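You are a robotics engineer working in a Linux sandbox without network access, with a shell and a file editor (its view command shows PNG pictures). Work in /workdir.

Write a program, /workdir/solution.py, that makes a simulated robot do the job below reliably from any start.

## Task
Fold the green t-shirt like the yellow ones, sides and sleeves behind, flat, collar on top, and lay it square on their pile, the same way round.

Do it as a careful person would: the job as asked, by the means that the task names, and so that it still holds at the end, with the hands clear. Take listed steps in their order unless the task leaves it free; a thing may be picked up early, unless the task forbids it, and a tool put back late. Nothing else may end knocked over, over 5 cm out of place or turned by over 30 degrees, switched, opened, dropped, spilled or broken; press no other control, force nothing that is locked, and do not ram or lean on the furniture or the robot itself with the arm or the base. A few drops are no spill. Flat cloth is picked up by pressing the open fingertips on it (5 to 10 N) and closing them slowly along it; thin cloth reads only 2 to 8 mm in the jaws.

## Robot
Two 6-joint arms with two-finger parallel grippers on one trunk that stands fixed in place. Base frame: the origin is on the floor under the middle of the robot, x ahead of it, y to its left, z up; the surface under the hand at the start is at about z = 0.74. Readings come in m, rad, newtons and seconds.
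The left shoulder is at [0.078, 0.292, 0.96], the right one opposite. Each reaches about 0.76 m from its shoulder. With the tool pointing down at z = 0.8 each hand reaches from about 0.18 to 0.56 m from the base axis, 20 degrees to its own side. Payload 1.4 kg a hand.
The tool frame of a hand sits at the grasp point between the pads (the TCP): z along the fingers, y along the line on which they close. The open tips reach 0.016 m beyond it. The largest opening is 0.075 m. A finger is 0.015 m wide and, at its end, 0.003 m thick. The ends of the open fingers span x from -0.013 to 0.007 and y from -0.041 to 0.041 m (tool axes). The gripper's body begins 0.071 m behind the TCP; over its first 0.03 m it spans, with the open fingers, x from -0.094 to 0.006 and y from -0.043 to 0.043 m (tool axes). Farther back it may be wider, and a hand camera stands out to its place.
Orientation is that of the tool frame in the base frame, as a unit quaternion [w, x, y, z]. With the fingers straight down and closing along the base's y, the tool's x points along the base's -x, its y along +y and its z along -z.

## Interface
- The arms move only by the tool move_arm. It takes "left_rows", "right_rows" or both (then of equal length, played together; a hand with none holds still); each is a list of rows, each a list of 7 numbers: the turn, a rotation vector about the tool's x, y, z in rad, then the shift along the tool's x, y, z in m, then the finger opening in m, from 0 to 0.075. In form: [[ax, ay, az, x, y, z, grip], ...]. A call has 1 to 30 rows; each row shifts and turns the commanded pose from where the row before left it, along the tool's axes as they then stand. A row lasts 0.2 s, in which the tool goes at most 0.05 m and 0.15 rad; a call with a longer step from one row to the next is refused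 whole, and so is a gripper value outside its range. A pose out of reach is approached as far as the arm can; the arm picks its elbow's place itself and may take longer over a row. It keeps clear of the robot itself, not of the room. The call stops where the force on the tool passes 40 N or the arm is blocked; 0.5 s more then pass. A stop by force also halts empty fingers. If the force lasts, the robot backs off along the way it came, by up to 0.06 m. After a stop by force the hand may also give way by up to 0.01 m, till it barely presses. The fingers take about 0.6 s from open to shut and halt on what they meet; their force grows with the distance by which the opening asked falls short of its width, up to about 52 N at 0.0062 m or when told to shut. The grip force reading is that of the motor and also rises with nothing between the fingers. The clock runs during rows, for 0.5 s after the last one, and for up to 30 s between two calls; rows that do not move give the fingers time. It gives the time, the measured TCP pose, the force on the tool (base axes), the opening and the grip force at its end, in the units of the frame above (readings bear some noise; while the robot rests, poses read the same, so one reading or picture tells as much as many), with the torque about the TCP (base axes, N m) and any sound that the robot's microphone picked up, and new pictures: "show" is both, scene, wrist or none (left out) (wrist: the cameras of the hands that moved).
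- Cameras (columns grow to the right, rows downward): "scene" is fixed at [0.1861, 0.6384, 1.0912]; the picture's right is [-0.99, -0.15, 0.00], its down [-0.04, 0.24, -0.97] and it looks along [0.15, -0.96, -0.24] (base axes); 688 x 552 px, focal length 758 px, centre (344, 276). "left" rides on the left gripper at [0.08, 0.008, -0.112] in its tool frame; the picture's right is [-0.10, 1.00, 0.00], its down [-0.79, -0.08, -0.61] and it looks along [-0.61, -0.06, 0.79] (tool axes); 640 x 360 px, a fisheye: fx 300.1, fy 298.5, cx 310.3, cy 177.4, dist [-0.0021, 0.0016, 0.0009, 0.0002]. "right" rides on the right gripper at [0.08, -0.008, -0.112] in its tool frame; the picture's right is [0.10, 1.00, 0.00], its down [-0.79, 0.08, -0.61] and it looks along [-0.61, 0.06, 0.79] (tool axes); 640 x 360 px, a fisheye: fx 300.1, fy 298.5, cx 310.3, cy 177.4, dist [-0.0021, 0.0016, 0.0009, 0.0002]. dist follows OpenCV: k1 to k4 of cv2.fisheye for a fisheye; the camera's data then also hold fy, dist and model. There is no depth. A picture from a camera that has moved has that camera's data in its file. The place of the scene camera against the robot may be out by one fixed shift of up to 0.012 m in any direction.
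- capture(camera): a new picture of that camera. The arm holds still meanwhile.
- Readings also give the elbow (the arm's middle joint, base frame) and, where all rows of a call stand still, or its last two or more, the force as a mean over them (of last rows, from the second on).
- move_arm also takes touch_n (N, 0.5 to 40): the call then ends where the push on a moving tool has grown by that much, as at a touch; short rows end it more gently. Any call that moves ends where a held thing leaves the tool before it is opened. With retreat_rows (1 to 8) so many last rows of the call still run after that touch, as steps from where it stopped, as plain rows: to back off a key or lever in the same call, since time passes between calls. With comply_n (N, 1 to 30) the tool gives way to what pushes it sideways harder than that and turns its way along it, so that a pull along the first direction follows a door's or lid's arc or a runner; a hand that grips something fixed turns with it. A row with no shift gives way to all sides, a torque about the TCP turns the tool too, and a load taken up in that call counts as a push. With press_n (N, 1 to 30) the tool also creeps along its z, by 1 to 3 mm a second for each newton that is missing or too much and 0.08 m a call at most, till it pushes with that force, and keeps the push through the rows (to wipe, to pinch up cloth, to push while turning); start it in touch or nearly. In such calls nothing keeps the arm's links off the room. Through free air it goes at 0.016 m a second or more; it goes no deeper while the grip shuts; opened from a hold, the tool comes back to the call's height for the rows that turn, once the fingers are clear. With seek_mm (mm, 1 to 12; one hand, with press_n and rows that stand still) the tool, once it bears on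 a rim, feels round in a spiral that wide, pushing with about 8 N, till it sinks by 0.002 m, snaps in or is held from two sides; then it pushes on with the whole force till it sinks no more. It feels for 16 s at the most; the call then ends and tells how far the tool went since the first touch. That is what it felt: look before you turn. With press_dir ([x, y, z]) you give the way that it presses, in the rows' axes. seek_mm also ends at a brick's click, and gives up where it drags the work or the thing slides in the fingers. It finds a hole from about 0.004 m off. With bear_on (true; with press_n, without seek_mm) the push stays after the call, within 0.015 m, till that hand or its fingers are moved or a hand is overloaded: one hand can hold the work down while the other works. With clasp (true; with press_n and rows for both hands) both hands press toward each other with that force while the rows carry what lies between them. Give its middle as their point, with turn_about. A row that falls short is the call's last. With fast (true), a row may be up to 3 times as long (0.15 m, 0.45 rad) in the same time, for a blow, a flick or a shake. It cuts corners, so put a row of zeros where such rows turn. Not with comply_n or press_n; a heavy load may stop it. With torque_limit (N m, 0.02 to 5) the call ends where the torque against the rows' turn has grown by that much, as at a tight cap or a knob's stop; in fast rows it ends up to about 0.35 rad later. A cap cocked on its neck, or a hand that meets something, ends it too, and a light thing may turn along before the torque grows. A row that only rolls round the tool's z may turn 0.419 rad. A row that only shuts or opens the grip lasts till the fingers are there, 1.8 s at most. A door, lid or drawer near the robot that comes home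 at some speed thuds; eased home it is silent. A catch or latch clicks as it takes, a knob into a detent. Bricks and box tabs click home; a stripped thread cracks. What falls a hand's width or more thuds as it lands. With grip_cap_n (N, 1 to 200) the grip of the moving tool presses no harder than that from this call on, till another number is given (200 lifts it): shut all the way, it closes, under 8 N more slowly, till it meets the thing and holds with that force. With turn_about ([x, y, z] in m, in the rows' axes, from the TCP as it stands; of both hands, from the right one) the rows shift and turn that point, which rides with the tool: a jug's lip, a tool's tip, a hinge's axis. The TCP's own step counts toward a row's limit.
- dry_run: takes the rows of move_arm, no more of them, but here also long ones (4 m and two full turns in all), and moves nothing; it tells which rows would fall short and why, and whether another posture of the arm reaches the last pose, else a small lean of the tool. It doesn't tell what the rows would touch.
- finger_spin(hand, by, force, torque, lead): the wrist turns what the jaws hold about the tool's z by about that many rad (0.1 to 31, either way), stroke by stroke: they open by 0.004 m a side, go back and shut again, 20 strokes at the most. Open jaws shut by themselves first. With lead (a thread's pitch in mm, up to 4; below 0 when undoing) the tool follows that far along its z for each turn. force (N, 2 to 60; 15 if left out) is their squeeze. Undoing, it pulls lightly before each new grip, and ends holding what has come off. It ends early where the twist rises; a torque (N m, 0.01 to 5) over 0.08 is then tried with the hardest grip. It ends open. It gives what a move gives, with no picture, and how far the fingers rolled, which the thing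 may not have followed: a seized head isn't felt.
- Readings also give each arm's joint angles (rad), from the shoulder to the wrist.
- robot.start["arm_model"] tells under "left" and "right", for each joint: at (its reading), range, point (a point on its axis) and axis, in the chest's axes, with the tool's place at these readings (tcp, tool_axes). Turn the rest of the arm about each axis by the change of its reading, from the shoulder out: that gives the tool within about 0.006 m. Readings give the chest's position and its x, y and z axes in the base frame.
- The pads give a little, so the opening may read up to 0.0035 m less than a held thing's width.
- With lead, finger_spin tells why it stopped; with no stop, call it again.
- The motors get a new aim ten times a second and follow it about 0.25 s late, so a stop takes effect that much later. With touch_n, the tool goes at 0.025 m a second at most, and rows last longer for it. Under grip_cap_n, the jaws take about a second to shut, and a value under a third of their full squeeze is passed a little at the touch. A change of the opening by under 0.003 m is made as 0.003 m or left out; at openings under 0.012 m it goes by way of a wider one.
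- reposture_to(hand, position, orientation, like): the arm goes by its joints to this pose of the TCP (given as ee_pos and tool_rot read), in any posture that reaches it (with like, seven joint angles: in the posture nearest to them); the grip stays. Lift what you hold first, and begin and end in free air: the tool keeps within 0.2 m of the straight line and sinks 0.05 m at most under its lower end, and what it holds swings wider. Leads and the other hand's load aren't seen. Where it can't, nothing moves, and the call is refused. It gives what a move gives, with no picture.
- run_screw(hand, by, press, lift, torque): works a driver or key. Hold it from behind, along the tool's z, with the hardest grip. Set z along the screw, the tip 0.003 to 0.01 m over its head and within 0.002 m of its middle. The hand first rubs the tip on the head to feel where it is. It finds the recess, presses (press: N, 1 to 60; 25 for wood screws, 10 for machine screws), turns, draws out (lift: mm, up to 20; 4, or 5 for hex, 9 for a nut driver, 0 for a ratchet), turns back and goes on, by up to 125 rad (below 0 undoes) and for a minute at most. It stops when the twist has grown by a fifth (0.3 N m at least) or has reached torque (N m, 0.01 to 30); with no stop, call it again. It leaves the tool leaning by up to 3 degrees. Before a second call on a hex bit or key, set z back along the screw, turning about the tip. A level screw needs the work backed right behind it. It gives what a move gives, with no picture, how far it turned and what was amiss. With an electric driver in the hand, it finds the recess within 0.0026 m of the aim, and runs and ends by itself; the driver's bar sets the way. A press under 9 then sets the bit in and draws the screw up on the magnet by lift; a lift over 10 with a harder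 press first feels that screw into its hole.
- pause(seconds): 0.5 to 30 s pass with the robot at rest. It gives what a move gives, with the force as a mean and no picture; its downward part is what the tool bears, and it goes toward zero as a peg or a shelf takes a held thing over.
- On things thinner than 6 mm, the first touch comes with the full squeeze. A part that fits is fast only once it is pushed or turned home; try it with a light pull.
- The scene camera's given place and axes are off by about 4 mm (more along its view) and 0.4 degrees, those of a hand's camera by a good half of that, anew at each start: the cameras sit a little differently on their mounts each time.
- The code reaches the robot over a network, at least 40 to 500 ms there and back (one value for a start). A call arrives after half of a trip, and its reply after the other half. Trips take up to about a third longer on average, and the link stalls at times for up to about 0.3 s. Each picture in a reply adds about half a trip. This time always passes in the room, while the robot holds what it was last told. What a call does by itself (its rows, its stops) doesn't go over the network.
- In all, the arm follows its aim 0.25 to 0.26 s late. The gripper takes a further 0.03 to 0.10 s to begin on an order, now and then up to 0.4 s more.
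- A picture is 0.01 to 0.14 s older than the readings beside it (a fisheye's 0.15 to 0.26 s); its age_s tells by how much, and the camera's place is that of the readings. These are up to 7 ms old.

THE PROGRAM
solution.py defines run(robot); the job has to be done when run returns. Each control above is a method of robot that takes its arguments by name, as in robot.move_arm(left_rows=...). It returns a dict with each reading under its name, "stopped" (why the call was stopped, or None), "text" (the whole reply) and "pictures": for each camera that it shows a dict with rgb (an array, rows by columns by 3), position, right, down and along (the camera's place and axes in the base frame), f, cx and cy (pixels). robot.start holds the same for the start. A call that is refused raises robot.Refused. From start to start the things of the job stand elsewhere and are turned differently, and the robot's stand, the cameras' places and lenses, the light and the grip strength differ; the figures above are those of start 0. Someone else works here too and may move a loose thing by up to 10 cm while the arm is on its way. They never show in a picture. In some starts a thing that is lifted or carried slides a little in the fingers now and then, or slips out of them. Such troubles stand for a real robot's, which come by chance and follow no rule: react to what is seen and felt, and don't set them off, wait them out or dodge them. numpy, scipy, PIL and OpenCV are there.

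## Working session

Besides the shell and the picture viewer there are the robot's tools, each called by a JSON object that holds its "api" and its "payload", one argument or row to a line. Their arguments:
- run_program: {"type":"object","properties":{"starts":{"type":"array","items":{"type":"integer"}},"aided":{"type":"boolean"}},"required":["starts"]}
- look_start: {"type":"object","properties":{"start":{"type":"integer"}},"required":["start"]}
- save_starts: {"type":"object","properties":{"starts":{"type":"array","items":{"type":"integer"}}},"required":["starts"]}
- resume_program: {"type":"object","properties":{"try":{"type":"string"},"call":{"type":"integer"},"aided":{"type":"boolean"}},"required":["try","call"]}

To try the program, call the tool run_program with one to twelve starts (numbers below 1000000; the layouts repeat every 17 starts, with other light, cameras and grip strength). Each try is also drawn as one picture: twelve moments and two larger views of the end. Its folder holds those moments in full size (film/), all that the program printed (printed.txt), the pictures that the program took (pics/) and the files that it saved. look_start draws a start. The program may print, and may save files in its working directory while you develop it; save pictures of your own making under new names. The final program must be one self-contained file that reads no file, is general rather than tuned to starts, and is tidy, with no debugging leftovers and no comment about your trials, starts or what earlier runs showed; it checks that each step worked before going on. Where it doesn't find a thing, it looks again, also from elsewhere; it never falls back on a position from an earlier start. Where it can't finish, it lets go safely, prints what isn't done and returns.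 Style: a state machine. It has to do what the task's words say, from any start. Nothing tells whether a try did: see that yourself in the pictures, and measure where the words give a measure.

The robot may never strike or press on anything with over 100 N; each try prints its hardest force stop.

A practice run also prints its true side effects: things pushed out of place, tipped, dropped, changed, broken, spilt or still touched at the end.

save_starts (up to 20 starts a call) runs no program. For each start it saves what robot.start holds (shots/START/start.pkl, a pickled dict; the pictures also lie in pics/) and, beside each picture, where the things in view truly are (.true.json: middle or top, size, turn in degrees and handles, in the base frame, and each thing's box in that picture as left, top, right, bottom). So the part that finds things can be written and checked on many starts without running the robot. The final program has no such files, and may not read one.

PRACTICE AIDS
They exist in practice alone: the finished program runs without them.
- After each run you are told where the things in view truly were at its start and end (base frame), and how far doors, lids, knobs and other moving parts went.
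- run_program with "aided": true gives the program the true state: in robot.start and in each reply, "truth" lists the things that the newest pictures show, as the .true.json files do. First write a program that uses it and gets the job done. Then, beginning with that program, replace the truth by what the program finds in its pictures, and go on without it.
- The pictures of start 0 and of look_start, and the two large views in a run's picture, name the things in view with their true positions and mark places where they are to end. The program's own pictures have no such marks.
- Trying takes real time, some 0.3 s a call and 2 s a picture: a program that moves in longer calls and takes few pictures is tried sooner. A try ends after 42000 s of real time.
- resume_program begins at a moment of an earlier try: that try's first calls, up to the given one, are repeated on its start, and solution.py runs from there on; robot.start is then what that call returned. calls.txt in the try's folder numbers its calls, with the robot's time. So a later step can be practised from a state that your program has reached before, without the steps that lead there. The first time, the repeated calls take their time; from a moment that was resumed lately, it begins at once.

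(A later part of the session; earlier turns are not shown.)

{"api": "run_program", "payload": {
  "starts": [4083,4113,4125,4145,4158,4172,4191,4205,4232,4245,4265,4268],
  "aided": true
}}

```text
start 4083: the program ran to its end; ended at 177 s after 112 calls; force stops 0; side effects: none; picture: runs/016_start4083/film.png
truly, at the start (base frame, m): green t-shirt middle [0.45, 0.024, 0.742], its own corners (two of the hem, then the upper outer ends) [[0.278, -0.163, 0.742], [0.22, 0.132, 0.742], [0.505, 0.269, 0.743], [0.593, -0.183, 0.743]], the middle of its top edge [0.626, 0.059, 0.742], 100% lying open; folded yellow t-shirt middle [0.494, -0.439, 0.77], turned -79.0 degrees; folded yellow t-shirt middle [0.498, -0.43, 0.75], turned -82.0 degrees
truly, at the end (base frame, m): green t-shirt middle [0.474, -0.438, 0.792], its own corners (two of the hem, then the upper outer ends) [[0.555, -0.404, 0.79], [0.563, -0.475, 0.789], [0.499, -0.433, 0.786], [0.476, -0.408, 0.795]], the middle of its top edge [0.565, -0.405, 0.79], 31% lying open; folded yellow t-shirt middle [0.487, -0.45, 0.77], turned -78.0 degrees; folded yellow t-shirt middle [0.498, -0.43, 0.75], turned -82.0 degrees
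Done: the folded shirt lies square on the pile. It measures 20.5 by 17.7 cm; its edges are up to 2.2 cm off the pile's.

start 4113: the program ran to its end; ended at 185 s after 109 calls; force stops 0; side effects: none; picture: runs/016_start4113/film.png
truly, at the start (base frame, m): green t-shirt middle [0.512, -0.011, 0.742], its own corners (two of the hem, then the upper outer ends) [[0.324, -0.182, 0.742], [0.292, 0.118, 0.742], [0.588, 0.229, 0.743], [0.636, -0.229, 0.743]], the middle of its top edge [0.691, 0.008, 0.742], 100% lying open; folded yellow t-shirt middle [0.476, -0.484, 0.77], turned -94.0 degrees; folded yellow t-shirt middle [0.481, -0.48, 0.75], turned -97.0 degrees
truly, at the end (base frame, m): green t-shirt middle [0.463, -0.483, 0.793], its own corners (two of the hem, then the upper outer ends) [[0.542, -0.418, 0.792], [0.539, -0.517, 0.795], [0.505, -0.48, 0.787], [0.474, -0.421, 0.79]], the middle of its top edge [0.562, -0.512, 0.788], 31% lying open; folded yellow t-shirt middle [0.476, -0.484, 0.77], turned -94.0 degrees; folded yellow t-shirt middle [0.481, -0.48, 0.75], turned -97.0 degrees
Not done: the folded shirt lies on the pile, but not square with it. It measures 19.3 by 22.0 cm; its edges are up to 21.2 cm off the pile's.

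start 4125: the program ran to its end; ended at 278 s after 119 calls; force stops 0; side effects: none; picture: runs/016_start4125/film.png
truly, at the start (base frame, m): green t-shirt middle [0.474, -0.097, 0.742], its own corners (two of the hem, then the upper outer ends) [[0.296, -0.279, 0.742], [0.247, 0.018, 0.742], [0.536, 0.146, 0.743], [0.611, -0.308, 0.743]], the middle of its top edge [0.651, -0.068, 0.742], 100% lying open; folded yellow t-shirt middle [0.362, -0.458, 0.77], turned -125.0 degrees; folded yellow t-shirt middle [0.363, -0.454, 0.75], turned -128.0 degrees
truly, at the end (base frame, m): green t-shirt middle [0.37, -0.449, 0.793], its own corners (two of the hem, then the upper outer ends) [[0.432, -0.466, 0.79], [0.4, -0.492, 0.789], [0.343, -0.504, 0.791], [0.372, -0.524, 0.801]], the middle of its top edge [0.439, -0.532, 0.772], 30% lying open; folded yellow t-shirt middle [0.362, -0.458, 0.77], turned -125.0 degrees; folded yellow t-shirt middle [0.363, -0.454, 0.75], turned -128.0 degrees
survey: the green shirt is not in sight
Not done: the folded shirt lies on the pile, but not square with it. It measures 18.8 by 20.6 cm; its edges are up to 4.0 cm off the pile's.

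start 4145: the program ran to its end; ended at 247 s after 110 calls; force stops 0; side effects: none; picture: runs/016_start4145/film.png
truly, at the start (base frame, m): green t-shirt middle [0.423, 0.011, 0.742], its own corners (two of the hem, then the upper outer ends) [[0.19, -0.091, 0.742], [0.256, 0.203, 0.742], [0.572, 0.214, 0.743], [0.471, -0.236, 0.743]], the middle of its top edge [0.598, -0.028, 0.742], 100% lying open; folded yellow t-shirt middle [0.488, -0.454, 0.77], turned -114.0 degrees; folded yellow t-shirt middle [0.49, -0.452, 0.75], turned -116.0 degrees
truly, at the end (base frame, m): green t-shirt middle [0.477, -0.445, 0.794], its own corners (two of the hem, then the upper outer ends) [[0.564, -0.421, 0.791], [0.528, -0.481, 0.79], [0.526, -0.457, 0.791], [0.47, -0.395, 0.798]], the middle of its top edge [0.561, -0.505, 0.782], 30% lying open; folded yellow t-shirt middle [0.488, -0.453, 0.77], turned -113.0 degrees; folded yellow t-shirt middle [0.491, -0.452, 0.75], turned -116.0 degrees
Done: the folded shirt lies square on the pile. It measures 21.2 by 20.2 cm; its edges are up to 2.0 cm off the pile's.

start 4158: the program ran to its end; ended at 191 s after 97 calls; force stops 0; side effects: none; picture: runs/016_start4158/film.png
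truly, at the start (base frame, m): green t-shirt middle [0.559, 0.112, 0.742], its own corners (two of the hem, then the upper outer ends) [[0.447, -0.116, 0.742], [0.308, 0.152, 0.743], [0.543, 0.363, 0.743], [0.755, -0.046, 0.743]], the middle of its top edge [0.719, 0.195, 0.742], 100% lying open; folded yellow t-shirt middle [0.418, -0.289, 0.77], turned -110.0 degrees; folded yellow t-shirt middle [0.421, -0.287, 0.75], turned -113.0 degrees
truly, at the end (base frame, m): green t-shirt middle [0.408, -0.293, 0.793], its own corners (two of the hem, then the upper outer ends) [[0.506, -0.279, 0.79], [0.479, -0.345, 0.792], [0.397, -0.332, 0.79], [0.406, -0.348, 0.794]], the middle of its top edge [0.485, -0.338, 0.797], 28% lying open; folded yellow t-shirt middle [0.418, -0.289, 0.77], turned -110.0 degrees; folded yellow t-shirt middle [0.421, -0.287, 0.75], turned -113.0 degrees
Done: the folded shirt lies square on the pile. It measures 20.0 by 19.2 cm; its edges are up to 1.4 cm off the pile's.

start 4172: the program ran to its end; ended at 159 s after 92 calls; force stops 0; side effects: none; picture: runs/016_start4172/film.png
truly, at the start (base frame, m): green t-shirt middle [0.439, 0.062, 0.742], its own corners (two of the hem, then the upper outer ends) [[0.318, -0.161, 0.742], [0.19, 0.111, 0.742], [0.433, 0.313, 0.743], [0.629, -0.104, 0.743]], the middle of its top edge [0.602, 0.138, 0.742], 100% lying open; folded yellow t-shirt middle [0.379, -0.352, 0.77], turned -63.0 degrees; folded yellow t-shirt middle [0.381, -0.344, 0.75], turned -65.0 degrees
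truly, at the end (base frame, m): green t-shirt middle [0.367, -0.351, 0.793], its own corners (two of the hem, then the upper outer ends) [[0.397, -0.282, 0.788], [0.428, -0.328, 0.79], [0.4, -0.33, 0.786], [0.405, -0.343, 0.794]], the middle of its top edge [0.468, -0.317, 0.782], 32% lying open; folded yellow t-shirt middle [0.379, -0.353, 0.77], turned -63.0 degrees; folded yellow t-shirt middle [0.381, -0.344, 0.75], turned -65.0 degrees
Done: the folded shirt lies square on the pile. It measures 20.9 by 20.5 cm; its edges are up to 1.8 cm off the pile's.

start 4191: the program ran to its end; ended at 196 s after 112 calls; force stops 0; side effects: none; picture: runs/016_start4191/film.png
truly, at the start (base frame, m): green t-shirt middle [0.528, 0.131, 0.742], its own corners (two of the hem, then the upper outer ends) [[0.356, -0.057, 0.742], [0.297, 0.239, 0.742], [0.582, 0.377, 0.743], [0.672, -0.075, 0.743]], the middle of its top edge [0.704, 0.167, 0.742], 100% lying open; folded yellow t-shirt middle [0.39, -0.283, 0.77], turned -69.0 degrees; folded yellow t-shirt middle [0.392, -0.273, 0.75], turned -72.0 degrees
truly, at the end (base frame, m): green t-shirt middle [0.385, -0.285, 0.793], its own corners (two of the hem, then the upper outer ends) [[0.447, -0.236, 0.791], [0.461, -0.283, 0.791], [0.402, -0.325, 0.789], [0.407, -0.254, 0.79]], the middle of its top edge [0.488, -0.261, 0.782], 30% lying open; folded yellow t-shirt middle [0.39, -0.284, 0.77], turned -69.0 degrees; folded yellow t-shirt middle [0.392, -0.273, 0.75], turned -72.0 degrees
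Done: the folded shirt lies square on the pile. It measures 19.8 by 19.5 cm; its edges are up to 2.2 cm off the pile's.

start 4205: the program ran to its end; ended at 218 s after 117 calls; force stops 0; side effects: none; picture: runs/016_start4205/film.png
truly, at the start (base frame, m): green t-shirt middle [0.435, -0.014, 0.742], its own corners (two of the hem, then the upper outer ends) [[0.214, -0.141, 0.742], [0.248, 0.159, 0.742], [0.562, 0.203, 0.743], [0.509, -0.255, 0.743]], the middle of its top edge [0.614, -0.035, 0.742], 100% lying open; folded yellow t-shirt middle [0.31, -0.442, 0.77], turned -99.0 degrees; folded yellow t-shirt middle [0.314, -0.438, 0.75], turned -102.0 degrees
truly, at the end (base frame, m): green t-shirt middle [0.308, -0.442, 0.794], its own corners (two of the hem, then the upper outer ends) [[0.356, -0.462, 0.789], [0.376, -0.461, 0.79], [0.299, -0.514, 0.782], [0.37, -0.358, 0.777]], the middle of its top edge [0.402, -0.48, 0.782], 29% lying open; folded yellow t-shirt middle [0.31, -0.442, 0.77], turned -99.0 degrees; folded yellow t-shirt middle [0.314, -0.438, 0.75], turned -102.0 degrees
Not done: the folded shirt lies on the pile, but not square with it. It measures 18.4 by 19.7 cm; its edges are up to 18.5 cm off the pile's.

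start 4232: the program ran to its end; ended at 195 s after 112 calls; force stops 0; side effects: none; picture: runs/016_start4232/film.png
truly, at the start (base frame, m): green t-shirt middle [0.512, -0.011, 0.742], its own corners (two of the hem, then the upper outer ends) [[0.324, -0.182, 0.742], [0.292, 0.118, 0.742], [0.588, 0.229, 0.743], [0.636, -0.229, 0.743]], the middle of its top edge [0.691, 0.008, 0.742], 100% lying open; folded yellow t-shirt middle [0.476, -0.484, 0.77], turned -94.0 degrees; folded yellow t-shirt middle [0.481, -0.48, 0.75], turned -97.0 degrees
truly, at the end (base frame, m): green t-shirt middle [0.458, -0.482, 0.793], its own corners (two of the hem, then the upper outer ends) [[0.527, -0.452, 0.79], [0.524, -0.511, 0.792], [0.463, -0.526, 0.79], [0.503, -0.452, 0.789]], the middle of its top edge [0.558, -0.503, 0.782], 30% lying open; folded yellow t-shirt middle [0.464, -0.492, 0.77], turned -93.0 degrees; folded yellow t-shirt middle [0.47, -0.487, 0.75], turned -96.0 degrees
Done: the folded shirt lies square on the pile. It measures 19.6 by 19.9 cm; its edges are up to 1.2 cm off the pile's.

start 4245: the program ran to its end; ended at 229 s after 119 calls; force stops 0; side effects: none; picture: runs/016_start4245/film.png
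truly, at the start (base frame, m): green t-shirt middle [0.449, -0.059, 0.742], its own corners (two of the hem, then the upper outer ends) [[0.257, -0.227, 0.742], [0.232, 0.073, 0.742], [0.53, 0.178, 0.743], [0.569, -0.28, 0.743]], the middle of its top edge [0.628, -0.044, 0.742], 100% lying open; folded yellow t-shirt middle [0.306, -0.401, 0.77], turned -78.0 degrees; folded yellow t-shirt middle [0.31, -0.391, 0.75], turned -80.0 degrees
truly, at the end (base frame, m): green t-shirt middle [0.31, -0.357, 0.788], its own corners (two of the hem, then the upper outer ends) [[0.377, -0.406, 0.776], [0.329, -0.446, 0.792], [0.339, -0.383, 0.786], [0.336, -0.375, 0.796]], the middle of its top edge [0.339, -0.45, 0.79], 30% lying open; folded yellow t-shirt middle [0.261, -0.37, 0.77], turned -93.0 degrees; folded yellow t-shirt middle [0.309, -0.391, 0.75], turned -81.0 degrees
survey: the green shirt is not in sight
Not done: the folded shirt lies on the pile, but not square with it. It measures 20.4 by 18.4 cm; its edges are up to 22.6 cm off the pile's.

start 4265: the program ran to its end; ended at 155 s after 86 calls; force stops 0; side effects: none; picture: runs/016_start4265/film.png
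truly, at the start (base frame, m): green t-shirt middle [0.419, 0.014, 0.742], its own corners (two of the hem, then the upper outer ends) [[0.204, -0.122, 0.742], [0.225, 0.178, 0.743], [0.536, 0.236, 0.743], [0.504, -0.223, 0.743]], the middle of its top edge [0.598, 0.001, 0.742], 100% lying open; folded yellow t-shirt middle [0.39, -0.432, 0.77], turned -53.0 degrees; folded yellow t-shirt middle [0.39, -0.43, 0.75], turned -56.0 degrees
truly, at the end (base frame, m): green t-shirt middle [0.373, -0.43, 0.793], its own corners (two of the hem, then the upper outer ends) [[0.395, -0.324, 0.79], [0.453, -0.411, 0.794], [0.395, -0.425, 0.785], [0.363, -0.432, 0.788]], the middle of its top edge [0.458, -0.381, 0.782], 31% lying open; folded yellow t-shirt middle [0.39, -0.432, 0.77], turned -53.0 degrees; folded yellow t-shirt middle [0.39, -0.43, 0.75], turned -56.0 degrees
Done: the folded shirt lies square on the pile. It measures 20.1 by 18.7 cm; its edges are up to 1.8 cm off the pile's.

start 4268: the program ran to its end; ended at 135 s after 72 calls; force stops 0; side effects: none; picture: runs/016_start4268/film.png
truly, at the start (base frame, m): green t-shirt middle [0.43, 0.004, 0.742], its own corners (two of the hem, then the upper outer ends) [[0.265, -0.19, 0.742], [0.196, 0.103, 0.742], [0.475, 0.251, 0.743], [0.581, -0.197, 0.743]], the middle of its top edge [0.605, 0.046, 0.742], 100% lying open; folded yellow t-shirt middle [0.322, -0.475, 0.77], turned -83.0 degrees; folded yellow t-shirt middle [0.327, -0.466, 0.75], turned -85.0 degrees
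truly, at the end (base frame, m): green t-shirt middle [0.306, -0.469, 0.792], its own corners (two of the hem, then the upper outer ends) [[0.365, -0.413, 0.789], [0.38, -0.466, 0.79], [0.316, -0.448, 0.785], [0.351, -0.491, 0.794]], the middle of its top edge [0.407, -0.448, 0.781], 31% lying open; folded yellow t-shirt middle [0.315, -0.485, 0.77], turned -78.0 degrees; folded yellow t-shirt middle [0.319, -0.475, 0.75], turned -81.0 degrees
Not done: the folded shirt lies on the pile, but not square with it. It measures 18.5 by 19.3 cm; its edges are up to 2.9 cm off the pile's.
```

```bash
cd /workdir; ls; ls dev; wc -l src/*.py
```

```text
build.sh
dev
mkres.py
pics
runs
shots
solution.py
src
src_v9
start0
base.py
c1.py
c10.py
c11.py
c12.py
c13.py
c14.py
c2.py
c3.py
c4.py
c5.py
c6.py
c7.py
c8.py
c9.py
e1.py
e10.py
e11.py
e2.py
e3.py
e4.py
e5.py
e6.py
e7.py
e8.py
e9.py
ed.py
fake.py
fake_hooks.py
harness.py
k1.py
k2.py
k3.py
k4.py
k5.py
lib.py
m0.png
m1.png
m2.png
mont.py
p1.py
p2.py
p3.py
p4.py
pl.py
pl2.py
prim.py
probes.pkl
probes2.pkl
r1.py
r2.py
res.py
t1.py
t2.py
t3.py
t4.py
t5.py
t6.py
t7.py
t8.py
tags.py
top.py
tr.py
v.png
v1.png
v2.png
  330 src/a_motion.py
  304 src/b_camera.py
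  182 src/c_hands.py
  330 src/d_job.py
 1146 total
```

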